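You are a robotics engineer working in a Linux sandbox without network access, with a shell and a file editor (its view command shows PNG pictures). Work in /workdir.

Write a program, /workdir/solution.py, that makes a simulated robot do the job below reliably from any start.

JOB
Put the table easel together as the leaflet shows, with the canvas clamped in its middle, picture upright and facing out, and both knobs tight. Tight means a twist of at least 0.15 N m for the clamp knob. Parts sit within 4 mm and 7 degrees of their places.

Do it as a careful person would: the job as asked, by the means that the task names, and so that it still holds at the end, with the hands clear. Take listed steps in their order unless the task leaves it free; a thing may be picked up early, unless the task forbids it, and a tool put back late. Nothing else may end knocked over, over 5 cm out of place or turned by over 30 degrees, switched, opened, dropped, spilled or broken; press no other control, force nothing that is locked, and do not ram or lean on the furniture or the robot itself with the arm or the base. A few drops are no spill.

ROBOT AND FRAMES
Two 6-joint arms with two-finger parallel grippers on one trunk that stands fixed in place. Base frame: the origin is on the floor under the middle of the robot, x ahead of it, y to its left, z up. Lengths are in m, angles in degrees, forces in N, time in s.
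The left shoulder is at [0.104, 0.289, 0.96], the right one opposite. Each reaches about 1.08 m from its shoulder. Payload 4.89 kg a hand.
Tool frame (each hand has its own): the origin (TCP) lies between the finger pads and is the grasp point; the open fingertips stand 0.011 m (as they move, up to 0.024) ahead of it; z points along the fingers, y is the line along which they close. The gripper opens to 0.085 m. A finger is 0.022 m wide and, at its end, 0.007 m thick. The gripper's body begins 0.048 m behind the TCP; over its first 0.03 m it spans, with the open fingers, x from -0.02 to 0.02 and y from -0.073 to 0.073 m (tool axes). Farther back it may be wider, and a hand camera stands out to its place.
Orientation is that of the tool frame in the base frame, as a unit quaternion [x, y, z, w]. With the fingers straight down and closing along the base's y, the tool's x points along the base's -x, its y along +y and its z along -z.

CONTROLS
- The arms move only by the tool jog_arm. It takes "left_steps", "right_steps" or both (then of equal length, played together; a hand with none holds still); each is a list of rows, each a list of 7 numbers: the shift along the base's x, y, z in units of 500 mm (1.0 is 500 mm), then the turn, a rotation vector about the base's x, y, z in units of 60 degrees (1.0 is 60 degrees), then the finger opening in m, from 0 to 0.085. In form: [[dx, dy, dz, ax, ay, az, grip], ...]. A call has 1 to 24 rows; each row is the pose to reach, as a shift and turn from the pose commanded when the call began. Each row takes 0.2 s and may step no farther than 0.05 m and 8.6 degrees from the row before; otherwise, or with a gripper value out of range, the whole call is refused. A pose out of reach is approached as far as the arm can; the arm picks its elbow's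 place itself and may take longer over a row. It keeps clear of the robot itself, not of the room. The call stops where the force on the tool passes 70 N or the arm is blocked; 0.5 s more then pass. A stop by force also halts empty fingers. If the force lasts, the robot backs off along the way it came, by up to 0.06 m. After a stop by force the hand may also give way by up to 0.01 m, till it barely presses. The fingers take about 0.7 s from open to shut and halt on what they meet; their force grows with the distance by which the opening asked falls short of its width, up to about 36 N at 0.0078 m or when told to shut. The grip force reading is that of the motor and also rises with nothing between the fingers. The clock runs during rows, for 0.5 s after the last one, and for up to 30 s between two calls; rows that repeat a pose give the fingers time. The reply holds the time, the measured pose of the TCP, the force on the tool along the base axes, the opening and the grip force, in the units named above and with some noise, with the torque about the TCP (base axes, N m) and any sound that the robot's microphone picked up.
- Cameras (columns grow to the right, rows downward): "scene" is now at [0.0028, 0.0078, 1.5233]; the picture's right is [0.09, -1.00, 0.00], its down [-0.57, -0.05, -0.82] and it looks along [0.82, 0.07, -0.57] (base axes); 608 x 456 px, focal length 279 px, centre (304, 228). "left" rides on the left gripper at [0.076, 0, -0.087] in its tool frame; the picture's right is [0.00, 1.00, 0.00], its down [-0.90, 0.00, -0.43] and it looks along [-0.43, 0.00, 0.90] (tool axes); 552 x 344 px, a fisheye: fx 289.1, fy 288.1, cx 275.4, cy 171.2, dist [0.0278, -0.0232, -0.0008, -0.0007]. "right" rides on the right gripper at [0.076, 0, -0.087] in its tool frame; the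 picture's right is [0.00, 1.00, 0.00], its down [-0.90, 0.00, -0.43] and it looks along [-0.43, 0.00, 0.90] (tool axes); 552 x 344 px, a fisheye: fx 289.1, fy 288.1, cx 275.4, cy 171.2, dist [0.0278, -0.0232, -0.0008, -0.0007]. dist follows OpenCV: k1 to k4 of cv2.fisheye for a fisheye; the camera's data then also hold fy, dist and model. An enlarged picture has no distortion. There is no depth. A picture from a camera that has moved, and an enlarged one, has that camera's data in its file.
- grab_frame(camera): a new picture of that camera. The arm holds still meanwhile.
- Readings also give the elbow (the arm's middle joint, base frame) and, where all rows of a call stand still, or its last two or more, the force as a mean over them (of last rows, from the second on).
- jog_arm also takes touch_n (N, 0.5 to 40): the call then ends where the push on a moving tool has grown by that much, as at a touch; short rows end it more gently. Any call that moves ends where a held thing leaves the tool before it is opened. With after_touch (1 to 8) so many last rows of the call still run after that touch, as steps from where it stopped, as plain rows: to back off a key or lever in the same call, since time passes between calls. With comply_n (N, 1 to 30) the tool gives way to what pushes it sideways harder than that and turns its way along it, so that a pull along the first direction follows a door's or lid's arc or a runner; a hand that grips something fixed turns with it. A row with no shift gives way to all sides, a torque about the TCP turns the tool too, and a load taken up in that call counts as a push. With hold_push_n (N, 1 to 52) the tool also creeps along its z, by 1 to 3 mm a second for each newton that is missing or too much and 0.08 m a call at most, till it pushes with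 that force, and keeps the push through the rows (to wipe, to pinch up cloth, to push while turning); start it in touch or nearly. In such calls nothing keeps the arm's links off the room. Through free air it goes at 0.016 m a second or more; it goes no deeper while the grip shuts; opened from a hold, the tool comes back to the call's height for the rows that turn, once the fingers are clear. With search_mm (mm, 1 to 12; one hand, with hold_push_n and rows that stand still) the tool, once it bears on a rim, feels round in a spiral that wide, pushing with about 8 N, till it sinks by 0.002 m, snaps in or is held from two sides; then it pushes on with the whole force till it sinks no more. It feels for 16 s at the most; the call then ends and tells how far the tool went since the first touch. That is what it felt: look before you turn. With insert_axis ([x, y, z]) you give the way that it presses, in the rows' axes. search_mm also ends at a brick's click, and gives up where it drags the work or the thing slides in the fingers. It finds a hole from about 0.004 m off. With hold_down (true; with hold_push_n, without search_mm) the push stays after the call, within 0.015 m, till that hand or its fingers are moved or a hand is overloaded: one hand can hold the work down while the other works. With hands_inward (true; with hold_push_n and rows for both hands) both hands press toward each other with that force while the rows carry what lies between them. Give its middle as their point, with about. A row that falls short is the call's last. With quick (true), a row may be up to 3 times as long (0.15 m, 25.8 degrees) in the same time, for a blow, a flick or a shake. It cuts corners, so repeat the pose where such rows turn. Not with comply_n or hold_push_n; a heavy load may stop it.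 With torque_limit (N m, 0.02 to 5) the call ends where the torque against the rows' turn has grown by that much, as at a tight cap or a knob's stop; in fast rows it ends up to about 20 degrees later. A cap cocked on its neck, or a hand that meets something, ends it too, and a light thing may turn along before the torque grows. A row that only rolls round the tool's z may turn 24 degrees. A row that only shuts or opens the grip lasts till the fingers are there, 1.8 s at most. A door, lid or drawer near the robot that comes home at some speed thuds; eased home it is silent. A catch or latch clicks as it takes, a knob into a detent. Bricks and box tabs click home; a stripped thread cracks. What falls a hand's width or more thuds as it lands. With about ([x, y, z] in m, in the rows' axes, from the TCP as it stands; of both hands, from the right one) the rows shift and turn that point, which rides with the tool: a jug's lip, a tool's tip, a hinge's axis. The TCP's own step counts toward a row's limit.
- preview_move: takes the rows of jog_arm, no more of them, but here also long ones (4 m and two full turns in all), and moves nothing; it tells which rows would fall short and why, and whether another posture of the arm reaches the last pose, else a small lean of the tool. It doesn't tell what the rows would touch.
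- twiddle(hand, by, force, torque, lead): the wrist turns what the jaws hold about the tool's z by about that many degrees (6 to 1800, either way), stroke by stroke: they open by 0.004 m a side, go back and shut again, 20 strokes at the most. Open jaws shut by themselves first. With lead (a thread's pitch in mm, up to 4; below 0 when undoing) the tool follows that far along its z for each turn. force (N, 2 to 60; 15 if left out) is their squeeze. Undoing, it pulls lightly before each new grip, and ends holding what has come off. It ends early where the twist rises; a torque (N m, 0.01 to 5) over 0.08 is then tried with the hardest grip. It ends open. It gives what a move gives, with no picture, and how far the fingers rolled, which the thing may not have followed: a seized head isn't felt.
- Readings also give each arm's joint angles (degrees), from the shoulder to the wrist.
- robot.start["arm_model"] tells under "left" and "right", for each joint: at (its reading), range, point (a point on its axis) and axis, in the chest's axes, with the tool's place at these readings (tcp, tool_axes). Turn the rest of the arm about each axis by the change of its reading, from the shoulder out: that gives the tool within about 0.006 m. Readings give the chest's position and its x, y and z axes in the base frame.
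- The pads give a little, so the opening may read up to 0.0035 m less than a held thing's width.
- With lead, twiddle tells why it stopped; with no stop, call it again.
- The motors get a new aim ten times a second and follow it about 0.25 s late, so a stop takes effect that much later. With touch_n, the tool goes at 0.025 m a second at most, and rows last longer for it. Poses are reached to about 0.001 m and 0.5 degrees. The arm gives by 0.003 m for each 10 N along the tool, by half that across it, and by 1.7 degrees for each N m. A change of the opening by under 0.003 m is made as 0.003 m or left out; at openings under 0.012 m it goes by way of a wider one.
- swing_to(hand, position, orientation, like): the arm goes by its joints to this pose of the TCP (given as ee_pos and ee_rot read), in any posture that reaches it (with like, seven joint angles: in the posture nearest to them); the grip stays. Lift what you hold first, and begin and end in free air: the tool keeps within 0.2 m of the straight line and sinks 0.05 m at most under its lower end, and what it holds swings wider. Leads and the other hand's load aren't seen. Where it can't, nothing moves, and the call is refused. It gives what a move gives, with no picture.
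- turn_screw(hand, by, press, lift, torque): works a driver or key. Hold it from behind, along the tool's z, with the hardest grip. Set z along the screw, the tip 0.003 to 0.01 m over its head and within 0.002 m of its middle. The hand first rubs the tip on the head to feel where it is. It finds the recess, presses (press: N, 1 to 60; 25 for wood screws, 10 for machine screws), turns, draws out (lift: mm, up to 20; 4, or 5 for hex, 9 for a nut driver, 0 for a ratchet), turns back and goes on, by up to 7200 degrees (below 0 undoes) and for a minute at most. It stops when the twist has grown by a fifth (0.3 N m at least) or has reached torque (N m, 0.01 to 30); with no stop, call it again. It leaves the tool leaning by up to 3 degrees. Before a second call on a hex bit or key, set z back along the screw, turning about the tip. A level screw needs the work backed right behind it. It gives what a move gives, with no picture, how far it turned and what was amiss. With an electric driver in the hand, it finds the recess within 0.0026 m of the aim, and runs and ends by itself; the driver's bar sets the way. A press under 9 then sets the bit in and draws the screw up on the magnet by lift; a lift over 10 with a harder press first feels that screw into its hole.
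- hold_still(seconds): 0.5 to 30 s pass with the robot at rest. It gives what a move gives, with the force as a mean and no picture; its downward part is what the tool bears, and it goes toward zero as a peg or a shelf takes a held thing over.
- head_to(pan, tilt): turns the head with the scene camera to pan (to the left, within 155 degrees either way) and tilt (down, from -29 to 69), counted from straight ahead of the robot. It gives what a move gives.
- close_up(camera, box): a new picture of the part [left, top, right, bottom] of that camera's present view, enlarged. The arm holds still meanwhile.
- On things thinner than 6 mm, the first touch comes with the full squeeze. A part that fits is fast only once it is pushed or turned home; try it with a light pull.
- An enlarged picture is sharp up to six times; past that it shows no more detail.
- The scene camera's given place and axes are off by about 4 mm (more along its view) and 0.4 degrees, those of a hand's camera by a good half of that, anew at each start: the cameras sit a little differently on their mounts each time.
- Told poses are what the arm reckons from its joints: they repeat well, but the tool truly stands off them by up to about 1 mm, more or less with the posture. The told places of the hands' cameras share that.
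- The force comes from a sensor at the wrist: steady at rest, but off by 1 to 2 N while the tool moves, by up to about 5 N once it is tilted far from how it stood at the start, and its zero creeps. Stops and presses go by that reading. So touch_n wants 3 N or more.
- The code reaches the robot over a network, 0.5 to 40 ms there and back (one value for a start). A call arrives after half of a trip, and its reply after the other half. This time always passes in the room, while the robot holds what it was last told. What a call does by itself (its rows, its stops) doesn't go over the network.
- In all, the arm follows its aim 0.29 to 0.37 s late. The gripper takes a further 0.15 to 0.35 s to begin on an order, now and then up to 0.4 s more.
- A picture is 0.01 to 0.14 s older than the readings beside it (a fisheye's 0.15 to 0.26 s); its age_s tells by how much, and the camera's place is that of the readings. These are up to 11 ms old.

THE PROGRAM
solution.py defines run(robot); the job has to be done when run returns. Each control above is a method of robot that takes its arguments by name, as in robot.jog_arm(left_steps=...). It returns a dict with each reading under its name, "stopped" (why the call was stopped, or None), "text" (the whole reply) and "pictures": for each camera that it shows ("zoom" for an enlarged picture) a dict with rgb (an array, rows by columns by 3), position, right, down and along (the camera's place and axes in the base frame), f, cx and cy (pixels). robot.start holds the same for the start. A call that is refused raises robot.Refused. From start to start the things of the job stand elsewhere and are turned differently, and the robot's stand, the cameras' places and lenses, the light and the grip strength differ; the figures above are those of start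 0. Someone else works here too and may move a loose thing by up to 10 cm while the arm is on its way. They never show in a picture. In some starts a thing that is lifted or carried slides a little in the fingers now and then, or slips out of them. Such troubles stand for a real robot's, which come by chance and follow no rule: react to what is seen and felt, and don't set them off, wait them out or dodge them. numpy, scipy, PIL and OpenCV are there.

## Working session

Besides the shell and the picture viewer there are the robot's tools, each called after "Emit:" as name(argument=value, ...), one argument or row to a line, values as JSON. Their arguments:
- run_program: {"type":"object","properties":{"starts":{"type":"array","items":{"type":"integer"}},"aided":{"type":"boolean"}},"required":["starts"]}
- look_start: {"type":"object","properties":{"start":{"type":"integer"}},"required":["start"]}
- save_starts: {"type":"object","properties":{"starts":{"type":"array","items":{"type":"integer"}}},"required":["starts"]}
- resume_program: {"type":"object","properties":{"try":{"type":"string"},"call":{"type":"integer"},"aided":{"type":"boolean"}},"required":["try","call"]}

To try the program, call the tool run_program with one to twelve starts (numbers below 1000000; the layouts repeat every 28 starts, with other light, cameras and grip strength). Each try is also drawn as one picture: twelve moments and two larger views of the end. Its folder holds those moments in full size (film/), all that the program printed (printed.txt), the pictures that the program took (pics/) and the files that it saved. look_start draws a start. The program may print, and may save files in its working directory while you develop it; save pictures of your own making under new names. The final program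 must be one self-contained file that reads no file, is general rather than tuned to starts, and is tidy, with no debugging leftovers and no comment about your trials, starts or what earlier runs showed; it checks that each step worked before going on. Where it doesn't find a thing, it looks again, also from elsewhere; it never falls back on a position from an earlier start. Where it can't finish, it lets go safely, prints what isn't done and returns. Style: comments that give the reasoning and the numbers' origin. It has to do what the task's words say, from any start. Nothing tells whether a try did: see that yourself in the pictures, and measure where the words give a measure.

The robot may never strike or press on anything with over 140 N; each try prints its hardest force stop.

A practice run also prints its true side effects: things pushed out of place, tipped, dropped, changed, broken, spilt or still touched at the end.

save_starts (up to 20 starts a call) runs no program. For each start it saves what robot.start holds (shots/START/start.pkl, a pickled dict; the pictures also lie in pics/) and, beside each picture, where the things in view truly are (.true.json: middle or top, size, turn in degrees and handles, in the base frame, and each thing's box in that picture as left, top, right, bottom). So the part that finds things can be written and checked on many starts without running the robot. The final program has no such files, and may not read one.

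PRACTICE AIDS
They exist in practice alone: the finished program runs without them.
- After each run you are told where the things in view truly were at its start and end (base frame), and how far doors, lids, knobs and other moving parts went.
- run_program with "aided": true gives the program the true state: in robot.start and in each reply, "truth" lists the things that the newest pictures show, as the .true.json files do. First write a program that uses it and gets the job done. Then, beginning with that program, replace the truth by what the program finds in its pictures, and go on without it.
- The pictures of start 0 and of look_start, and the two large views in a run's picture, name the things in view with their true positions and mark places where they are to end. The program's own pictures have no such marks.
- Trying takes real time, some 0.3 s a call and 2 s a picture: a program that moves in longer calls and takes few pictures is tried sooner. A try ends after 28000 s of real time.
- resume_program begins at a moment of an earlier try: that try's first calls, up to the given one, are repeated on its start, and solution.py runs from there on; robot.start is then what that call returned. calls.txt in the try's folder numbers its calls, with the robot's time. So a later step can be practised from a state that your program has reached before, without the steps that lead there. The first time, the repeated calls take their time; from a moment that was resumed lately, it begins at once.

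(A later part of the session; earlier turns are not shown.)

```bash
cd /workdir/dev; cat s5_rig.py s6_survey.py
```

```text
# ---------------------------------------------------------------------------
# The robot: moving clear of everything, and taking pictures
# ---------------------------------------------------------------------------

class Setback(Exception):
    """A step went wrong; it can be tried afresh."""


class Short(Setback):
    """An arm didn't get where it was to go, and has met nothing."""


def in_order(costs, most):
    """Indices of the lowest finite costs."""
    return [i for i in np.argsort(costs)[:most] if np.isfinite(costs[i])]


class Rig:
    """The robot and what it knows of the things around it."""

    def __init__(self, robot):
        self.robot, self.reading = robot, robot.start
        self.lenses = robot.start["pictures"]
        self.aim = {hand: self.tool(hand) for hand in SIDE}
        self.opening = {hand: WIDE_OPEN for hand in SIDE}
        self.mount = {hand: inv(self.tool(hand)) @ camera_pose(self.lenses[hand]) for hand in SIDE}
        self.head = camera_pose(self.lenses["scene"])
        self.correction = {camera: np.eye(4) for camera in self.lenses}
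        self.board, self.room, self.things = Thing(BOARD), Thing(ROOM), []
        self.easel = []                     # the base and what has been fitted to it
        self.whim = 0                       # grows with each setback, so that other grasps get a turn
        self.searching = True               # while so, a part may lie anywhere on the table

    # -- readings --

    def tool(self, hand):
        axes = Rotation.from_quat(self.reading[hand + "_ee_rot"]).as_matrix()
        return pose(self.reading[hand + "_ee_pos"], axes)

    def joints(self, hand):
        return np.delete(self.reading[hand + "_joint angles"], 2)   # the third doesn't move

    def width(self, hand):
        return min(WIDE_OPEN, max(0, round(self.reading[hand + "_grip_width"], 3)))

    def force(self, hand):
        return np.array(self.reading[hand + "_force"])

    def held(self, hand):
        return next((thing for thing in self.things if thing.hand == hand), None)

    def seen(self):
        """All things whose place is known."""
        self.room.place = self.board.place
        return [thing for thing in [self.board, self.room, *self.things] if thing.place is not None]

    # -- what is in the way --

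    def solids(self, but=()):
        return Solids([(UNKNOWN, self.board.place)] * self.searching
                      + [(thing.kind.shape, thing.place) for thing in self.seen()
                         if not thing.hand and thing not in but])

    def body(self, hand, q=None, opening=None, load=True):
        """Balls round an arm with its hand and load, as it stands or at the joint angles q."""
        tool, links = arm_at(hand, self.joints(hand) if q is None else q)
        tool = self.tool(hand) if q is None else tool
        balls = [links, placed_balls(tool, hand_balls(opening or self.width(hand)))]
        thing = self.held(hand)
        if thing and load:
            balls.append(placed_balls(tool @ inv(thing.grasp.tool), thing.kind.balls))
        return np.vstack(balls)

    def room_for(self, hand):
        """A function that tells how much room the arm has at given joint angles."""
        solids, other = self.solids(), self.body(OTHER[hand])

        def room(q):
            balls = self.body(hand, q)
            return min(solids.clearance(balls), ball_clearance(balls, other))
        return room

    # -- moving --

    def play(self, hand, poses, **options):
        """Sends tool poses as rows. Returns why the robot stopped, if it did."""
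        for first in range(0, len(poses), 24):
            start, rows = self.aim[hand], poses[first:first + 24]
            steps = [[*((T - start)[:3, 3] / 0.5).tolist(), *(rotation_between(start, T) / 60).tolist(),
                      float(self.opening[hand])] for T in rows]
            self.aim[hand] = rows[-1]
            self.note(hand, self.robot.jog_arm(**{hand + "_steps": steps}, **options))
            if self.reading["stopped"]:
                break
        return self.reading["stopped"]

    def note(self, hand, reading):
        self.reading = reading
        if hand and reading["stopped"]:
            self.aim[hand] = self.tool(hand)
        for thing in self.things:
            if thing.hand:
                thing.place = self.tool(thing.hand) @ inv(thing.grasp.tool)
                # The pads give by up to 3.5 mm; fingers that close farther are empty.
                if self.width(thing.hand) < thing.grasp.pinch.width - 9 * MM:
                    thing.hand = None
                    raise Setback(f"the {thing.kind.name} slipped out of the fingers")

    def line(self, hand, goal, pace=20, rest=2, **options):
        """Moves straight from the last aim, by so many mm a row, then rests for some rows."""
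        distance, degrees = gap(self.aim[hand], goal)
        count = max(1, int(np.ceil(max(distance / (pace * MM), degrees / min(7, max(1, pace / 2))))))
        poses = [between(self.aim[hand], goal, (k + 1) / count) for k in range(count)]
        return self.play(hand, poses + [goal] * rest, **options)

    def glide(self, hand, goal, pace=20, **options):
        """A straight move that ends in free air, where the reading is the best aim to go on from."""
        stopped = self.line(hand, goal, pace, **options)
        self.aim[hand] = self.tool(hand)
        return stopped

    def rest(self, seconds):
        self.note(None, self.robot.hold_still(seconds=seconds))

    def set_fingers(self, hand, opening):
        self.opening[hand] = min(opening, WIDE_OPEN)
        self.play(hand, [self.aim[hand]])

    def travel(self, hand, goal):
        """Goes to a pose along a way on which arm and load keep clear of everything."""
        start, end = self.joints(hand), solve_arm(hand, goal)
        if np.isnan(end).any():
            raise Short(f"the {hand} arm can't reach a pose")
        way = self.plan(hand, start, end)
        pace = 30 if self.held(hand) else 42
        for a, b in zip(way, way[1:]):
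            fine = [arm_at(hand, q)[0] for q in np.linspace(a, b, 9)]
            distance, degrees = np.max([gap(A, B) for A, B in zip(fine, fine[1:])], axis=0) * 8
            count = int(max(distance / (pace * MM), degrees / 7, np.abs(b - a).max() / 8)) + 1
            poses = [arm_at(hand, q)[0] for q in np.linspace(a, b, count + 1)[1:]]
            if b is end:
                poses[-1:] = [goal] * 3
            if self.play(hand, poses):
                raise Setback(f"the {hand} arm was stopped on its way")
        self.aim[hand] = self.tool(hand)
        if gap(self.tool(hand), goal)[0] > 5 * MM:
            raise Short(f"the {hand} arm fell short")

    def plan(self, hand, start, end):
        """Joint angles to pass through: straight if that is free, else by random stations."""
        room = self.room_for(hand)
        sweep = np.array([1, 1, 0.65, 0.35, 0.3, 0.2]) * np.radians(1)  # m a degree, at the most
        tight = [(q, min(room(q), 20 * MM) - 2 * MM) for q in (start, end)]

        def free(a, b):
            # 20 mm of room is wanted, since the arm cuts corners; near an end, what that end has.
            length, gone = np.abs(b - a) @ sweep + 1e-9, 0
            while gone < length:
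                q = a + (b - a) * gone / length
                wanted = min(20 * MM, *(has + 0.08 * np.abs(q - at) @ sweep for at, has in tight))
                spare = room(q) - wanted
                if spare < 0:
                    return False
                gone += spare + 8 * MM
            return True

        def tightened(way):
            """Draws each station toward the line between its neighbours, as far as is free."""
            for k, share in itertools.product(range(1, len(way) - 1), (0.9, 0.6, 0.4, 0.3, 0.2)):
                before, station, after = way[k - 1:k + 2]
                line = np.linspace(before, after, 11)
                nearest = line[(np.abs(line - station) @ sweep).argmin()]
                station = station + share * (nearest - station)
                if free(before, station) and free(station, after):
                    way[k] = station
            return way

        def stations():
            """First those that lead straight out of either end, then more and more remote ones."""
            for far, q in itertools.product((0.04, 0.08, 0.14), (start, end)):
                tool = arm_at(hand, q)[0]
                for way in (-tool[:3, 2], Z, -X, unit(Z - tool[:3, 2] - X)):
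                    yield solve_arm(hand, moved(tool, way * far))
            for spread in np.linspace(5, 80, 700):
                off = RANDOM.normal(size=6) * spread * (0.6, 0.7, 1, 1.3, 1, 1.3)
                share = np.clip(RANDOM.uniform(-0.3, 1.3), 0, 1)
                yield np.clip(start + (end - start) * share + off, JOINT_LOW, JOINT_HIGH)

        if free(start, end):
            return [start, end]
        trees = [[start]], [[end]]
        for station in stations():
            if np.isnan(station).any() or room(station) < 21 * MM:
                continue
            joined = []
            for tree in trees:
                near = sorted(tree, key=lambda way: np.abs(way[-1] - station) @ sweep + 0.1 * len(way))
                joined.append(next((way for way in near[:3] if free(way[-1], station)), None))
                if joined[-1]:
                    tree.append(joined[-1] + [station])
            if all(joined):
                return tightened(joined[0] + [station] + joined[1][::-1])
        raise Short(f"no free way for the {hand} arm")

    def park(self, hand):
        """Fingers down, beside the robot and out of the head camera's view of the board."""
        goal = frame((0.47, SIDE[hand] * 0.5, 1.08), -Z, Y)
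        if gap(self.tool(hand), goal)[0] > 5 * MM:
            self.travel(hand, goal)

    # -- looking --

    def camera_place(self, camera):
        return self.head if camera == "scene" else self.tool(camera) @ self.mount[camera]

    def snap(self, camera, points):
        """An enlarged picture of the part of the camera's view that holds these points."""
        lens = self.lenses[camera]
        local = apply(inv(self.camera_place(camera)), points)
        aside = np.hypot(local[:, 0], local[:, 1]) + 1e-9
        off_axis = np.minimum(np.arctan2(aside, local[:, 2]), 1.0)
        radius = off_axis if lens.get("model") == "fisheye" else np.tan(off_axis)
        pixels = local[:, :2] * (lens["f"] * radius / aside)[:, None] + (lens["cx"], lens["cy"])
        size = np.array(lens["rgb"].shape[1::-1])
        half = np.maximum(np.ptp(pixels, axis=0) / 2 + 4, size / 12)    # six times at the most
        middle = np.clip((pixels.min(0) + pixels.max(0)) / 2, size / 12, size - size / 12)
        box = np.r_[np.maximum(middle - half, 0), np.minimum(middle + half, size)]
        reply = self.robot.close_up(camera=camera, box=[int(edge) for edge in box])
        balls = np.vstack([self.body(hand, load=False) for hand in SIDE])
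        balls[:, 3] += 2 * MM
        return View(camera, reply["pictures"]["zoom"], self.correction[camera], balls)

    def watch(self, hand, points, direction, distances=(0.18, 0.22, 0.27, 0.33), roll=None, avoid=None):
        """Puts a hand's camera where it sees the points, looking about along direction."""
        count, middle = 4000, np.mean(points, axis=0)
        along = unit(unit(direction) + RANDOM.normal(size=(count, 3))
                     * RANDOM.uniform(0, 0.6, (count, 1)))
        right = unit(np.cross(along, RANDOM.normal(size=(count, 3))))
        distance = RANDOM.choice(distances, count)
        cameras = np.tile(np.eye(4), (count, 1, 1))
        cameras[:, :3] = np.stack([right, np.cross(along, right), along,
                                   middle - along * distance[:, None]], -1)
        # The points are to show 8 degrees over the picture's middle, clear of the fingers.
        tools = cameras @ turn(X, -8) @ inv(self.mount[hand])
        q = solve_arm(hand, tools)
        costs = (strain(q) + 12 * (1 - along @ unit(direction)) + 3 * distance
                 + np.abs(np.nan_to_num(q) - self.joints(hand)).sum(1) / 600)
        if roll is not None:
            costs += 2 * (1 - right @ unit(roll))
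        room, other = self.room_for(hand), self.body(OTHER[hand], load=False)
        choices = []
        for i in in_order(costs, count):
            if room(q[i]) > 20 * MM and (avoid is None
                                         or ball_clearance(self.body(hand, q[i]), avoid) > 20 * MM):
                shown = in_sight(cameras[i, :3, 3], points, self.seen(), other).mean()
                choices.append((costs[i] - 6 * shown, i))
                if len(choices) == 25:
                    break
        for _, i in sorted(choices)[:3]:
            with contextlib.suppress(Short):
                return self.travel(hand, tools[i])
        raise Short(f"no place for the {hand} camera")

    def look_over(self, hand, spot, reach, direction, roll=None):
        """A hand's picture of what lies within so many mm of a spot on the table."""
        self.watch(hand, cube(spot + 0.01 * Z, 5), direction, np.array((0.18, 0.21)) + reach * MM, roll)
        return self.snap(hand, cube(spot, (reach, reach, 25)))


def cube(middle, mm):
    """The corners of a box that reaches so far each way from middle."""
    return middle + np.array(list(itertools.product((-1, 1), repeat=3))) * mm * MM


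# ---------------------------------------------------------------------------
# Finding the board and calibrating the cameras on it
# ---------------------------------------------------------------------------

def plan_view(view, centre, half_size, height, cell):
    """The picture laid on a level plane: colours on a grid of cells, rows along x."""
    xs, ys = (np.arange(-half, half, cell) + middle for half, middle in zip(half_size, centre))
    grid = np.stack([*np.meshgrid(xs, ys, indexing="ij"), np.full((len(xs), len(ys)), height)], -1)
    pixels, _ = view.project(grid)
    inside = ((pixels > 0) & (pixels < view.size - 1)).all(-1)
    return grid, view.sample(view.rgb, pixels), inside


def guess_board(view):
    """The board's pose, roughly, from the pattern of beech-coloured parts on it."""
    cell = 4 * MM
    grid, colours, inside = plan_view(view, (0.85, 0.2), (0.5, 0.8), BOARD_HEIGHT + 0.018, cell)
    warmth = np.where(inside, np.log((colours[..., 0] + 8) / (colours[..., 2] + 8)), 0)
    spots = np.mgrid[-0.2:0.2:cell, -0.45:0.45:cell].transpose(1, 2, 0)
    wood = Solids([(BOARD.shape, shift())] + [(kind.shape, at) for kind, at in PRESENTED
                                              if kind is not CANVAS])
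    flat = np.column_stack([spots.reshape(-1, 2), np.tile((0.01, 0), (spots[..., 0].size, 1))])
    pattern = (wood.distances(flat) < 0).reshape(spots.shape[:2]).astype(np.float32)
    matches = []
    for yaw in np.arange(-30, 30.1, 2):
        spin = cv2.getRotationMatrix2D((pattern.shape[1] / 2, pattern.shape[0] / 2), yaw, 1)
        scores = cv2.matchTemplate(warmth.astype(np.float32),
                                   cv2.warpAffine(pattern, spin, pattern.shape[::-1]),
                                   cv2.TM_CCOEFF_NORMED)
        row, column = np.unravel_index(scores.argmax(), scores.shape)
        matches.append((scores.max(), yaw, *(grid[row, column, :2] - spots[0, 0])))
    _, yaw, x, y = max(matches)
    return pose((x, y, BOARD_HEIGHT)) @ turn(Z, yaw)


def find_board(rig):
    """Sets the board and the parts in its holders, as the head camera sees them."""
    parts = [Thing(kind) for kind, _ in PRESENTED]
    fixed = [rig.board, *parts]
    table = np.array(list(itertools.product((0.6, 1.1), (-0.3, 0.65), (BOARD_HEIGHT,))))
    for pan, tilt in ((10, 42), (-10, 35), (30, 50)):
        rig.reading = rig.robot.head_to(pan=pan, tilt=tilt)
        rig.reading = rig.robot.hold_still(seconds=0.5)
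        rig.head = camera_pose(rig.robot.grab_frame(camera="scene")["pictures"]["scene"])
        view = rig.snap("scene", table)
        rig.board.place = guess_board(view)
        for part, (_, at) in zip(parts, PRESENTED):
            part.place = rig.board.place @ at
        fit([view], fixed, fixed, [Doubt(fixed, (8, 8, 4), (0.3, 0.3, 1.5), rig.board.place)])
        if support([view], parts[:1], fixed)[0] > 0.4:
            rig.things, rig.easel = parts, parts[:1]
            return
    raise Setback("the parts board wasn't found")


def calibrate(rig):
    """Finds how each camera really sits, and with that the true places of board and parts.

    A camera's offset turns with the hand while the board stays, so views from
    several sides and rolls tell the two apart. Returns the views of the board's free half.
    """
    board = rig.board
    # Spot (mm on the board), direction of view, the picture's right, and reach of the picture.
    shots = {"left": [((-30, 290, 10), (0.5, 0, -1), Y, 95), ((-20, 130, 20), (0.4, -0.8, -1), X, 95),
                      ((0, 0, 30), (1, -0.3, -0.7), -Z, 95), ((0, 30, 30), (0.5, -0.3, -1), Y, 95)],
             "right": [((0, -20, 30), (0.7, 1, -1), -X, 95), ((-10, -20, 30), (1, 0.4, -0.7), Y, 95),
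                       ((-40, -280, 0), (0.1, 0, -1), -Y, 160), ((50, -260, 30), (1, 0, -0.8), Z, 120),
                       ((190, -270, 0), (0.1, 0.6, -1), None, 140)]}
    views = []
    for hand, wanted in shots.items():
        views += [rig.look_over(hand, apply(board.place, np.array(spot) * MM), reach, direction, roll)
                  for spot, direction, roll, reach in wanted]
        rig.park(hand)
    views += [rig.snap("scene", cube(apply(board.place, (0.03, y, 0)), (220, 170, 20)))
              for y in (0.28, 0, -0.28)]
    settle_cameras(rig, views)
    return views[6:9] + views[-1:]


def settle_cameras(rig, views):
    """Fits each view alone, then shares its offset out between the board and its camera."""
    fixed = rig.seen()
    alone = {}
    for view in views:
        start = view.place
        for mm in (6, 12):
            view.place, doubt = start, Doubt([view], mm, 0.4)
            fit([view], fixed, fixed, [doubt])
            if support([view], fixed, fixed)[0] > 0.6:
                doubt.narrow(0.5, 0.04)
                alone[view] = doubt
                break
    by_camera = {camera: [view for view in alone if view.camera == camera] for camera in rig.lenses}
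    if min(map(len, by_camera.values())) < 2:
        raise Setback("the pictures don't agree with the board")
    mounts = {camera: Doubt(own, *((5, 0.5) if camera == "scene" else (3, 0.3)))
              for camera, own in by_camera.items()}
    doubts = [Doubt(fixed, (8, 8, 6), (0.3, 0.3, 0.7), rig.board.place), *mounts.values(),
              *alone.values()]
    for _ in range(2):
        refine(list(alone), fixed, fixed, doubts)
    for camera, doubt in mounts.items():
        rig.correction[camera] = rig.correction[camera] @ doubt.motion()
```

```bash
cd /workdir/dev; cat s6x_find.py
```

```text
# ---------------------------------------------------------------------------
# Finding a part that may lie anywhere on the table, on any side. Knobs and cup
# mirror their surroundings, so this too goes by edges and not by colour.
# ---------------------------------------------------------------------------

SIDES = Rotation.random(150, random_state=0).apply(Z)       # directions to see a part from
CELL = 3 * MM


@functools.lru_cache(maxsize=None)
def outlines(kind):
    """For each of the SIDES, 40 visible edge points, spread over the part, and their tangents."""
    size, result = kind.size, []
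    for eye in kind.middle + 0.5 * SIDES:
        points, tangents = kind.shape.edges(eye)
        shown = kind.shape.entry(eye, points) == 1
        points, tangents = points[shown], tangents[shown]
        features = np.hstack([points / np.sqrt(size * size.max()), 0.2 * np.abs(tangents)])
        apart, chosen = np.full(len(points), np.inf), [0]
        while len(chosen) < 40:
            apart = np.minimum(apart, ((features - features[chosen[-1]]) ** 2).sum(1))
            chosen.append(apart.argmax())
        result.append((points[chosen], tangents[chosen]))
    return np.array(result, np.float32)


class Clues:
    """The edges in a view that no known thing accounts for."""

    def __init__(self, view, world):
        self.view, eye = view, view.place[:3, 3]
        dx, dy = (cv2.Sobel(view.tones, cv2.CV_32F, *order, scale=0.25) for order in ((1, 0), (0, 1)))
        xx, yy, xy = (dx * dx).sum(2), (dy * dy).sum(2), (dx * dy).sum(2)
        across, change = 0.5 * np.arctan2(2 * xy, xx - yy), np.sqrt(xx + yy)
        # Less its own surroundings, the change no longer shows the soft edges of shadows.
        sharp = np.clip(100 * (change - cv2.blur(change, (7, 7))) / (view.grain + 0.04), 0, 3e4)
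        edges = cv2.Canny(np.int16(sharp * np.cos(across)), np.int16(sharp * np.sin(across)),
                          60, 150, L2gradient=True)
        for thing in world:
            points = thing.edges(eye)[0]
            for pixel in view.project(points[view.shows(points, world)])[0]:
                cv2.circle(edges, np.int32(pixel + 0.5), 2, 0, -1)
        self.edges = edges
        # For eight directions of edge: how many pixels it is to the nearest one.
        self.distance = np.array([
            cv2.distanceTransform(np.uint8((edges == 0) | (np.abs(np.cos(across - along)) > 0.42)),
                                  cv2.DIST_L2, 3) for along in np.arange(8) * np.pi / 8])
        # How deep the view is clear, for every fourth pixel.
        pixels = np.mgrid[:view.size[1]:4, :view.size[0]:4][::-1].transpose(1, 2, 0) + 2
        rays = np.dstack([(pixels - view.centre) / view.focal, np.ones(pixels.shape[:2])])
        rays = rays.reshape(-1, 3) @ view.place[:3, :3].T
        depth = 2 * np.min([thing.entry(eye, eye + 2 * rays) for thing in world], axis=0)
        depth[balls_hide(view.robot_balls, eye, eye + rays * depth[:, None])] = 0
        self.depth = depth.reshape(pixels.shape[:2])

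    def pixels(self, local):
        """Columns and rows of points in the camera's frame, and whether they are in sight."""
        depth = np.maximum(local[..., 2], 0.01)
        columns, rows = (np.int32(local[..., k] / depth * self.view.focal + self.view.centre[k] + 0.5)
                         for k in (0, 1))
        inside = (columns > 0) & (rows > 0) & (columns < self.view.size[0]) & (rows < self.view.size[1])
        columns, rows = columns * inside, rows * inside
        return columns, rows, inside & (depth < self.depth[rows // 4, columns // 4] + 0.008)

    def busyness(self, spots, radius):
        """How many edges there are round these spots, from 0 to 1; NaN where they are hidden."""
        local = apply(inv(self.view.place), spots)
        columns, rows, shown = self.pixels(local)
        if not shown.any():
            return np.full(len(spots), np.nan)
        width = 1 + int(2 * radius * self.view.focal / np.median(local[shown, 2]))
        density = cv2.blur(np.float32(self.edges > 0), (width, width)) * width / 3
        return np.where(shown, np.minimum(density[rows, columns], 1), np.nan)

    def match(self, kind, places, blur):
        """For each place: how many of the outline's points meet an edge, and how many show."""
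        into = np.float32(inv(self.view.place) @ places)
        toward = -((into[:, :3, 3] + into[:, :3, :3] @ kind.middle)[:, None] @ into[:, :3, :3])[:, 0]
        turned = outlines(kind)[(toward @ SIDES.T).argmax(1)] @ into[:, None, :3, :3].swapaxes(2, 3)
        local, run = turned[:, 0] + into[:, None, :3, 3], turned[:, 1]
        columns, rows, shown = self.pixels(local)
        run = run[..., :2] * local[..., 2:] - local[..., :2] * run[..., 2:]
        direction = np.int32(np.arctan2(run[..., 1], run[..., 0]) * 8 / np.pi + 8.5) % 8
        miss = self.distance[direction, rows, columns] * local[..., 2] / self.view.focal
        return (shown / (1 + (miss / blur) ** 2)).sum(1), shown.sum(1)


class Ground:
    """The heights of the table and of what is known to lie on it, in the board's frame."""

    def __init__(self, board, world):
        xs, ys = (np.arange(low * MM, high * MM, CELL) for low, high in AREA)
        self.board, self.corner = board, np.array([xs[0], ys[0]])
        self.spots = np.array(list(itertools.product(xs, ys, (0,))))
        tops, bottoms = (apply(board, self.spots + z * Z) for z in (0.07, -0.03))
        share = np.ones(len(tops))
        for thing in world:
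            low, high = thing.corners().min(0) - CELL, thing.corners().max(0) + CELL
            over = ((tops > low) & (tops < high))[:, :2].all(1)
            share[over] = np.minimum(share[over], thing.entry(tops[over], bottoms[over]))
        heights = np.float32(0.07 - 0.1 * np.maximum(share, 0)).reshape(len(xs), len(ys))
        self.heights = cv2.erode(heights, np.ones((2, 2), np.uint8))
        self.spots[:, 2] = self.heights.ravel()

    def lay(self, kind, spots, spins):
        """The places of parts that are so turned and let down with their middles over the spots."""
        axes = spins.as_matrix()
        points = kind.shape.points[::1 + len(kind.shape.points) // 80] - kind.middle
        points = np.float32(points) @ np.float32(axes).swapaxes(1, 2)
        cells = np.int32((points[..., :2] + (spots - self.corner)[:, None]) / CELL + 1)
        cells = np.clip(cells, 0, np.array(self.heights.shape) - 1)
        heights = (self.heights[cells[..., 0], cells[..., 1]] - points[..., 2]).max(1)
        places = np.tile(np.eye(4), (len(spots), 1, 1))
        places[:, :3, :3] = axes
        places[:, :3, 3] = np.column_stack([spots, heights]) - axes @ kind.middle
        return self.board @ places


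def lying_spins(kind, count):
    """Ways for a part to lie: on a broad side sooner than on a narrow one, and mostly level."""
    sides = Rotation.from_euler("xy", [(0, 90), (90, 0), (0, 0), (0, -90), (-90, 0), (180, 0)], True)
    odds = np.tile(kind.size ** -2.0, 2)
    tilts = RANDOM.normal(size=(count, 3)) * RANDOM.choice((0, 0.1, 0.35), (count, 1))
    return (Rotation.from_rotvec(RANDOM.uniform(0, 2 * np.pi, (count, 1)) * Z)
            * Rotation.from_rotvec(tilts) * sides[RANDOM.choice(6, count, p=odds / odds.sum())])


def likely_places(kind, clues, ground):
    """Scatters the part where there are edges to account for, and improves the best throws."""
    size = kind.size
    spots = apply(ground.board, ground.spots + size.min() / 2 * Z)
    busy = np.array([clue.busyness(spots, 0.65 * np.median(size)) for clue in clues])
    odds = (np.nansum(busy, axis=0) / (np.isfinite(busy).sum(0) + 0.3)) ** 4 + 1e-9
    count = 8000 if kind.round else 32000
    spots = ground.spots[RANDOM.choice(len(spots), count, p=odds / odds.sum()), :2]
    spins = lying_spins(kind, count)

    def scores(spots, spins, blur):
        result = []
        for first in range(0, len(spots), 4000):
            places = ground.lay(kind, spots[first:first + 4000], spins[first:first + 4000])
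            met, shown = np.sum([clue.match(kind, places, blur) for clue in clues], axis=0)
            result.append((met - 0.2 * shown) / np.sqrt(shown + 40))
        return np.concatenate(result)

    best = np.argsort(-scores(spots, spins, 4 * MM))
    for blur, kept in zip(np.geomspace(4 * MM, 0.8 * MM, 12), np.geomspace(300, 30, 12).astype(int)):
        tries = 3000 // kept
        parents = np.repeat(best[:kept], tries)
        steps = RANDOM.normal(size=(len(parents), 5)) * RANDOM.uniform(0, 2 * blur, (len(parents), 1))
        steps[::tries] = 0
        spots = spots[parents] + steps[:, :2]
        spins = spins[parents] * Rotation.from_rotvec(
            steps[:, 2:] * 2 / np.sqrt(size @ size - size ** 2))
        family = scores(spots, spins, blur).reshape(kept, tries)
        best = (family.argmax(1) + np.arange(kept) * tries)[np.argsort(-family.max(1))]
    return ground.lay(kind, spots[best], spins[best])


def flips(kind):
    """No turn, and the half turns that leave a part's outline much the same but change the part."""
    axes = (X,) if len(kind.twins) > 1 else (X, Y, Z)
    return [np.eye(4), *(pose(kind.middle) @ turn(axis, 180) @ pose(-kind.middle) for axis in axes)]


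def best_fit(views, part, world, places, mm):
    """Fits the part from each of these places and keeps the best. Returns its support."""
    reach, results = np.linalg.norm(part.kind.size) / 2, []
    for place in places:
        part.place = place
        fit(views, [part], world, [Doubt([part], mm, min(8, np.degrees(mm * MM / reach)))])
        share, count = support(views, [part], world)
        # A third of any edge points meet something by chance; only the rest are evidence.
        results.append(((share - 0.35) * count, share * count / (count + 10), part.place))
    _, share, part.place = max(results, key=lambda result: result[0])
    return share


def spot_in(rig, kind, views):
    """Where the views show a part of this kind that isn't known yet, or None."""
    part, world = Thing(kind), rig.seen()
    clues = [Clues(view, world) for view in views]
    places = []
    for place in likely_places(kind, clues, Ground(rig.board.place, world)):
        if all(np.abs(apply(place, kind.middle) - apply(other, kind.middle)).max() > 6 * MM
               or angle(place[:3, 2], other[:3, 2]) > 20 for other in places):
            places.append(place)
    share = best_fit(views, part, [*world, part], places[:3], 2)
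    met, shown = np.sum([clue.match(kind, part.place[None], MM) for clue in clues], axis=0)[:, 0]
    return part.place if share > 0.4 and met > 0.3 * shown + 3 else None


def look_round(rig, spot, reach, bearing=0):
    """Pictures of a spot from two sides, by the hand that is nearer to it."""
    hand = "left" if apply(inv(rig.board.place), spot)[1] > -0.1 else "right"
    rig.park(OTHER[hand])
    views = []
    for side in (1, -1):
        with contextlib.suppress(Short):
            direction = apply(turn(Z, bearing), (0.3, 0.55 * side, -1))
            views.append(rig.look_over(hand, spot, reach, direction))
    return views


def confirm(rig, part, guess, known_side_up):
    """Sets the part's place if close views bear the guess out, and tells whether they do."""
    kind = part.kind
    views = look_round(rig, apply(guess, kind.middle), kind.size.max() / 2 / MM + 20)
    part.place = guess
    for mm in (2, 8):
        share = best_fit(views, part, rig.seen(), [guess], mm)
        if not known_side_up or gap(part.place, guess)[1] > 20:
            share = best_fit(views, part, rig.seen(), [part.place @ flip for flip in flips(kind)], 2)
        if share > 0.6:
            part.rested = part.place
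            return True
    part.place = None
    return False


def locate(rig, part, guess=None, views=()):
    """Finds a part: at the guess or in the given views, else on a tour of the table."""
    part.place, rig.searching = None, True
    found = guess is not None and confirm(rig, part, guess, True)
    # Without a guess the tour begins on the board's free right half.
    start = apply(rig.board.place, (0.16, -0.26, 0)) if guess is None else apply(guess, part.kind.middle)
    start[2] = rig.board.place[2, 3]
    stops = apply(rig.board.place, list(itertools.product((-0.06, 0.16), (-0.36, -0.12, 0.1, 0.32), (0,))))
    stops = [start, *sorted(stops, key=lambda stop: np.linalg.norm(stop - start))]
    tour = (look_round(rig, stop, 150, bearing) + [rig.snap("scene", cube(stop, (150, 150, 25)))]
            for bearing in (0, 70) for stop in stops)
    for views in () if found else itertools.chain([views] if views else [], tour):
        guess = spot_in(rig, part.kind, views)
        if guess is not None and confirm(rig, part, guess, False):
            break
    rig.searching = False
```

```bash
cd /workdir/dev; cat s7_handle.py
```

```text
# ---------------------------------------------------------------------------
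# Taking parts up and passing them from hand to hand
#
# The easel is too far away for a hand to come at it from above, so the flat
# parts must be held from the front, by faces on which they lie. The hands pass
# each part on until one has it in a grasp that suits its place.
# ---------------------------------------------------------------------------

PLAY = 14 * MM          # how much wider than a part the fingers open round it
LET_GO = 8 * MM         # ... and to leave it
STANDOFFS = (0, 0.012, 0.025, 0.04, 0.06)      # places on a hand's straight way in, m from the grasp
LIFT = 0.035            # frees any part from its holder
# Where a part is out of reach square on: degrees by which the hand may be turned and tipped.
# A standing canvas can tip by 9 degrees in its rack; a lying part can turn on the table.
SKEWS = {True: ([(0, 0)], [(0, -4), (0, 4)], [(0, -7), (0, 7)]),
         False: ([(0, 0)], [(-10, 0), (10, 0)], [(-20, 0), (20, 0)])}


class Grasp:
    """A pinch, and the tool's pose in the part's frame.

    With askew, the hand is put at that pose instead, wider open, and the closing
    fingers turn the part into the grasp.
    """

    def __init__(self, pinch, tool, cost=0.0, askew=None, twin=np.eye(4)):
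        self.pinch, self.tool, self.cost, self.twin = pinch, tool, cost, twin
        self.entry = tool if askew is None else askew
        self.opening = round(min(WIDE_OPEN, pinch.width + (PLAY if askew is None else 3 * PLAY)), 3)

    def balls(self, standoffs=(0,), opening=None):
        """The open hand, in the part's frame."""
        return np.vstack([placed_balls(self.entry @ pose(-standoff * Z),
                                       hand_balls(opening or self.opening))
                          for standoff in standoffs])

    def turned(self, twin):
        """The same grasp on a part that is turned into itself."""
        return Grasp(self.pinch, twin @ self.tool, self.cost, twin=twin)


def grasp_at(pinch, spot, approach, closing, bite, cost=0.0):
    """The grasp whose fingertips reach bite mm past spot (mm), coming along approach."""
    tool = frame(np.array(spot) * MM, approach, closing)
    return Grasp(pinch, tool @ pose((bite * MM - fingertip(pinch.width)) * Z), cost)


@functools.lru_cache(maxsize=None)
def all_grasps(kind):
    """Grasps all over a kind of part, the surest first."""
    grasps, reach = [], np.linalg.norm(kind.corners - kind.middle, axis=1).max()
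    for pinch in kind.pinches:
        tip, half = fingertip(pinch.width), pinch.size / 2
        face = np.array(list(itertools.product(np.arange(-half[0] + MM, half[0], 2 * MM), (0,),
                                               np.arange(-half[1] + MM, half[1], 2 * MM))))
        inset = np.maximum(half - 7 * MM, 0)
        spots = [np.linspace(-h, h, 1 + 2 * round(h / (15 * MM))) if h > 7.5 * MM else (0,)
                 for h in inset]
        centre = apply(inv(pinch.at), kind.middle)
        for x, z, lean, bite in itertools.product(*spots, range(0, 360, 15), (4, 8, 13)):
            tool = pose((x, 0, z)) @ turn(Y, lean) @ pose((bite * MM - tip) * Z)
            local = apply(inv(tool), face)
            touched = face[(np.abs(local[:, 0]) < 11 * MM) & (local[:, 2] < tip)
                           & (local[:, 2] > tip - 36 * MM)]
            # A wide patch of contact near the part's middle holds it best against turning.
            patch = np.linalg.norm(touched - touched.mean(0), axis=1).mean()
            lever = np.hypot(*(touched.mean(0) - centre)[::2])
            depth = tip - apply(inv(tool), touched.mean(0))[2]
            cost = (0.2 * reach + 0.5 * lever) / (4 * patch) + 4 * MM / depth
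            for roll in (0, 180):
                grasp = Grasp(pinch, pinch.at @ tool @ turn(Z, roll), cost)
                shut = grasp.balls(opening=round(pinch.width, 4) + 4 * MM)
                if kind.solids.clearance(shut) > 1.5 * MM:
                    grasps.append(grasp)
    return sorted(grasps, key=lambda grasp: grasp.cost)


def side_by_side(one, other, room):
    """Whether two hands can hold a part at once, and each come from free air and go there."""
    if angle(one.tool[:3, 2], other.tool[:3, 2]) < 55:
        return False
    return all(ball_clearance(staying.balls(), going.balls([standoff])) > room + 4 * standoff ** 2
               for standoff in STANDOFFS for staying, going in ((one, other), (other, one)))


def meeting(rig, part, grasps, count=6000):
    """Where to hold a part for both hands to have it by these grasps, or None.

    That is low over the front of the board, so that a part that slips stays on the table.
    """
    places = np.tile(np.eye(4), (count, 1, 1))
    places[:, :3, :3] = Rotation.random(count, random_state=RANDOM).as_matrix()
    spots = RANDOM.uniform((-0.11, -0.3, 0.09), (-0.02, 0.05, 0.22), (count, 3))
    places[:, :3, 3] = apply(rig.board.place, spots) - places[:, :3, :3] @ part.kind.middle
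    joints = {hand: solve_arm(hand, places @ grasp.tool) for hand, grasp in grasps.items()}
    costs = 10 * spots[:, 2] + (1 - places[:, 2, 2])
    for hand, grasp in grasps.items():
        costs += strain(joints[hand]) + strain(solve_arm(hand, places @ grasp.tool @ shift(z=-70)))
    solids = rig.solids(but=[part])
    for i in in_order(costs, 150):
        links = [arm_at(hand, joints[hand][i])[1] for hand in grasps]
        hands = [placed_balls(places[i], grasp.balls(STANDOFFS[::4])) for grasp in grasps.values()]
        if (solids.clearance(np.vstack([*links, *hands, placed_balls(places[i], part.kind.balls)]))
                > 25 * MM and ball_clearance(links[0], np.vstack([links[1], hands[1]])) > 25 * MM
                and ball_clearance(links[1], hands[0]) > 25 * MM):
            return places[i]
    return None


def relay(rig, part, hand, grasp, wanted, count):
    """So many passes, each a (grasp, place), that bring a held part into a wanted grasp; or None."""
    taker, tries = OTHER[hand], 0
    if not wanted[taker if count % 2 else hand]:
        return None
    room = min(6 * MM, 0.1 * part.kind.size.max())
    for option in wanted[taker] if count == 1 else all_grasps(part.kind)[:2500]:
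        if not side_by_side(grasp, option, room):
            continue
        later = [] if count == 1 else relay(rig, part, taker, option, wanted, count - 1)
        if later is not None:
            place = meeting(rig, part, {hand: grasp, taker: option})
            if place is not None:
                return [(option, place), *later]
        tries += 1
        if tries > (10 if count == 1 else 150):
            break
    return None


def way_in(part, hand, grasp, solids):
    """Room that the hand has at a grasp on a lying part, and the direction to come in from."""
    tool = part.place @ grasp.entry
    for way in (unit(Z - share * tool[:3, 2]) for share in (0, 1, 100)):
        tools = [moved(tool, way * standoff) for standoff in STANDOFFS]
        joints = solve_arm(hand, np.array([*tools, moved(tool, LIFT * Z)]))
        if np.isnan(joints).any():
            continue
        coming = np.vstack([placed_balls(T, hand_balls(grasp.opening)) for T in tools])
        room = solids.clearance(np.vstack([coming, placed_balls(tool, hand_balls(grasp.pinch.width))]))
        if (room > 1.5 * MM and solids.clearance(arm_at(hand, joints[0])[1]) > 3 * MM
                and part.kind.solids.clearance(placed_balls(inv(part.place), coming)) > 1.5 * MM):
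            return room, way
    return None


def pick_options(rig, part, hand, grasps, skew, most):
    """The best of these grasps that the hand can take where the part lies: (cost, grasp, way).

    skew: by how many degrees the hand is turned about the vertical and tipped toward a pad,
    round the spot under the fingertips.
    """
    if not grasps:
        return []
    tools = part.place @ np.array([grasp.tool for grasp in grasps])
    pivots = tools[:, :3, 3] + 0.015 * tools[:, :3, 2]
    pivots[:, 2] = part.corners()[:, 2].min()
    spins = Rotation.from_rotvec(skew[0] * Z + skew[1] * np.cross(Z, tools[:, :3, 1]), degrees=True)
    tools[:, :3, :3] = spins.as_matrix() @ tools[:, :3, :3]
    tools[:, :3, 3] = pivots + spins.apply(tools[:, :3, 3] - pivots)
    costs = strain(solve_arm(hand, tools)) + [grasp.cost for grasp in grasps] + 0.5 * tools[:, 2, 2]
    costs += rig.whim * RANDOM.random(len(costs))
    # No finger can get under a part, and no hand can come up from below.
    costs[(np.abs(tools[:, 2, 1]) > 0.6) | (tools[:, 2, 2] > 0.05)] = np.inf
    solids, options = rig.solids(but=[part]), []
    for i in in_order(costs, 2500):
        grasp = Grasp(grasps[i].pinch, grasps[i].tool,
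                      askew=inv(part.place) @ tools[i] if any(skew) else None)
        if solids.clearance(placed_balls(part.place, grasp.balls())) > 1.5 * MM:
            found = way_in(part, hand, grasp, solids)
            if found:
                options.append((costs[i] + max(0, 1 - found[0] / (4 * MM)), grasp, found[1]))
                if len(options) == most:
                    break
    return sorted(options, key=lambda option: option[0])


def choose_pick(rig, part, wanted):
    """Grasp, way in and hand for taking the part up, and the fewest passes that are to follow."""
    standing = np.ptp(part.corners()[:, 2]) > 0.1
    for skews in SKEWS[standing]:
        direct = [(*option, hand) for hand in SIDE for skew in skews
                  for option in pick_options(rig, part, hand, wanted[hand], skew, 5)]
        if direct:
            return *min(direct, key=lambda option: option[0])[1:], []
        options = {hand: sorted((option for skew in skews for option in
                                 pick_options(rig, part, hand, all_grasps(part.kind), skew, 40)),
                                key=lambda option: option[0]) for hand in SIDE}
        for count, hand in itertools.product((1, 2, 3), SIDE):
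            for _, grasp, way in options[hand][:40 if count == 1 else 4]:
                passes = relay(rig, part, hand, Grasp(grasp.pinch, grasp.tool), wanted, count)
                if passes:
                    return grasp, way, hand, passes
    raise Setback(f"no grasp for the {part.kind.name}")


def take(rig, hand, part, grasp):
    """Shuts the fingers on the part and checks by their opening that they have it."""
    rig.set_fingers(hand, 0)
    if not -4.5 * MM < rig.width(hand) - grasp.pinch.width < 6 * MM:
        rig.set_fingers(hand, grasp.opening)
        return False
    # The pads square the part up and centre it; only its place along them is as it was seen.
    error = inv(grasp.entry) @ inv(part.place) @ rig.tool(hand)
    slide = pose(error[:3, 3] * (1, 0, 1)) @ turn(Y, rotation_between(np.eye(4), error)[1])
    part.hand, part.grasp = hand, Grasp(grasp.pinch, grasp.tool @ slide)
    return True


def see_lying(rig, hand, part, near, mm):
    """Fits a part that lies on the table to a picture from the hand. False if it isn't there."""
    corners = part.corners()
    view = rig.snap(hand, np.clip(np.vstack([corners + 0.012, corners - 0.012]),
                                  near - 0.11, near + 0.11))
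    before = part.place
    reach = np.linalg.norm(part.kind.corners - part.kind.middle, axis=1).max()
    fit([view], [part], rig.seen(), [Doubt([part], (mm, mm, 0.7), (0.5, 0.5, mm * MM / reach * 40))])
    share, count = support([view], [part], rig.seen())
    if share < 0.45 or count < 20:
        part.place = before
        return False
    return True


def pick_up(rig, part, wanted):
    grasp, way, hand, passes = choose_pick(rig, part, wanted)
    above = moved(part.place @ grasp.entry, way * STANDOFFS[-1])
    make_way(rig, hand, above)
    rig.set_fingers(hand, grasp.opening)
    rig.travel(hand, above)
    if not see_lying(rig, hand, part, (part.place @ grasp.entry)[:3, 3], 3):
        raise Setback(f"the {part.kind.name} isn't where it was")
    part.rested = part.place
    rig.glide(hand, moved(part.place @ grasp.entry, way * STANDOFFS[2]))
    if rig.glide(hand, part.place @ grasp.entry, 3, touch_n=5) or not take(rig, hand, part, grasp):
        rig.glide(hand, moved(rig.tool(hand), way * STANDOFFS[-1]))
        raise Setback(f"the {hand} hand didn't get the {part.kind.name}")
    if rig.glide(hand, moved(rig.tool(hand), LIFT * Z), 5):
        raise Setback(f"the lift of the {part.kind.name} was stopped")
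    return passes


def make_way(rig, hand, tool):
    """Parks the other arm if it stands near where this one is or is to go."""
    both = np.vstack([rig.body(hand), rig.body(hand, solve_arm(hand, tool))])
    if ball_clearance(both, rig.body(OTHER[hand])) < 0.06:
        rig.park(OTHER[hand])


def held_doubt(rig, part, mm, degrees):
    """A held part can slide along the pads and turn between them, and hardly otherwise."""
    pads = rig.tool(part.hand) @ pose((fingertip(part.grasp.pinch.width) - 10 * MM) * Z)
    return Doubt([part], (mm, 0.7, mm), (0.7, degrees, 0.7), pads)


def see_held(rig, part, views, mates=(), doubts=()):
    """Fits a held part, and the things that it is to meet, to the views."""
    things, world = [part, *mates], rig.seen()
    start = [(member, member.place) for member in world + views]
    results = []
    for mm, degrees in ((2, 2), (7, 9)):
        for member, place in start:
            member.place = place
        for doubt in doubts:
            doubt.step = np.zeros(6)
        fit(views, things, world, [held_doubt(rig, part, mm, degrees), *doubts])
        results.append((support(views, [part], world)[0], [member.place for member, _ in start]))
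        if results[-1][0] > 0.7:
            break
    share, places = max(results, key=lambda result: result[0])
    for (member, _), place in zip(start, places):
        member.place = place
    part.grasp = Grasp(part.grasp.pinch, inv(part.place) @ rig.tool(part.hand))
    return share


def hand_over(rig, part, grasp, place):
    """Passes the part to the other hand, unless it has slid so that the hands would meet."""
    giver, taker = part.hand, OTHER[part.hand]
    make_way(rig, giver, place @ part.grasp.tool)
    rig.travel(giver, place @ part.grasp.tool)
    rig.set_fingers(taker, grasp.opening)
    rig.travel(taker, part.place @ grasp.tool @ pose(-STANDOFFS[-1] * Z))
    views = [rig.snap(hand, np.vstack([part.corners(), cube(part.middle(), 25)]))
             for hand in (taker, giver)]
    if see_held(rig, part, views, doubts=[camera_doubt(views[1])]) < 0.5:
        raise Setback(f"the {part.kind.name} isn't seen in the fingers")
    if not side_by_side(part.grasp, grasp, 0):
        return
    rig.glide(taker, part.place @ grasp.tool @ pose(-STANDOFFS[-1] * Z), rest=0)
    given = part.grasp
    if rig.glide(taker, part.place @ grasp.tool, 3, touch_n=5) or not take(rig, taker, part, grasp):
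        rig.glide(taker, rig.tool(taker) @ pose(-STANDOFFS[-1] * Z))
        raise Setback(f"the {taker} hand didn't get the {part.kind.name}")
    rig.set_fingers(giver, given.opening)
    rig.glide(giver, rig.aim[giver] @ pose(-STANDOFFS[-1] * Z), 10)


def set_down(rig, part):
    """Lays a held part down on a free patch of the board, as flat as the grasp allows."""
    hand, kind, count = part.hand, part.kind, 6000
    ground = Ground(rig.board.place, [thing for thing in rig.seen() if thing is not part])
    spots = RANDOM.uniform((-0.1, -0.33), (0.05, 0.3), (count, 2))
    places = ground.lay(kind, spots, lying_spins(kind, count))
    tools = places @ part.grasp.tool
    above = shift(z=30) @ tools
    heights = (places[:, :3, :3] @ kind.middle + places[:, :3, 3])[:, 2]
    costs = strain(solve_arm(hand, tools)) + strain(solve_arm(hand, above)) + 200 * heights
    solids, others = rig.solids(), rig.solids(but=[rig.board, rig.room])
    for i in in_order(costs, count):
        if (solids.clearance(rig.body(hand, solve_arm(hand, tools[i]), WIDE_OPEN, load=False)) > 0
                and others.clearance(placed_balls(places[i], kind.balls)) > 25 * MM):
            make_way(rig, hand, above[i])
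            rig.travel(hand, above[i])
            rig.glide(hand, shift(z=-10) @ tools[i], 2, touch_n=4)
            return let_go(rig, part)
    raise Setback(f"no room to lay the {kind.name} down")


def let_go(rig, part):
    hand, part.hand, part.rested = part.hand, None, part.place
    open_and_leave(rig, hand)


def open_and_leave(rig, hand):
    rig.set_fingers(hand, rig.width(hand) + LET_GO)
    rig.glide(hand, rig.aim[hand] @ shift(z=-40), 8)


def suits(grasp, wanted):
    """Whether a grasp is near enough to one of those wanted."""
    gaps = (gap(grasp.tool, other.tool) for other in wanted)
    return any(distance < 6 * MM and degrees < 9 for distance, degrees in gaps)


def fetch(rig, part, wanted):
    """Brings the part into one of the grasps that are wanted for either hand."""
    passes = [] if part.hand else pick_up(rig, part, wanted)
    for _ in range(6):
        if suits(part.grasp, wanted[part.hand]):
            return
        giver = part.hand
        if not (passes and side_by_side(part.grasp, passes[0][0], MM)):
            plans = (relay(rig, part, part.hand, part.grasp, wanted, count) for count in (1, 2, 3))
            passes = next(filter(None, plans), None)
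        if passes:
            hand_over(rig, part, *passes[0])
            passes = passes[1:] if part.hand != giver else []
    raise Setback(f"the {part.kind.name} can't be brought into a useful grasp")
```

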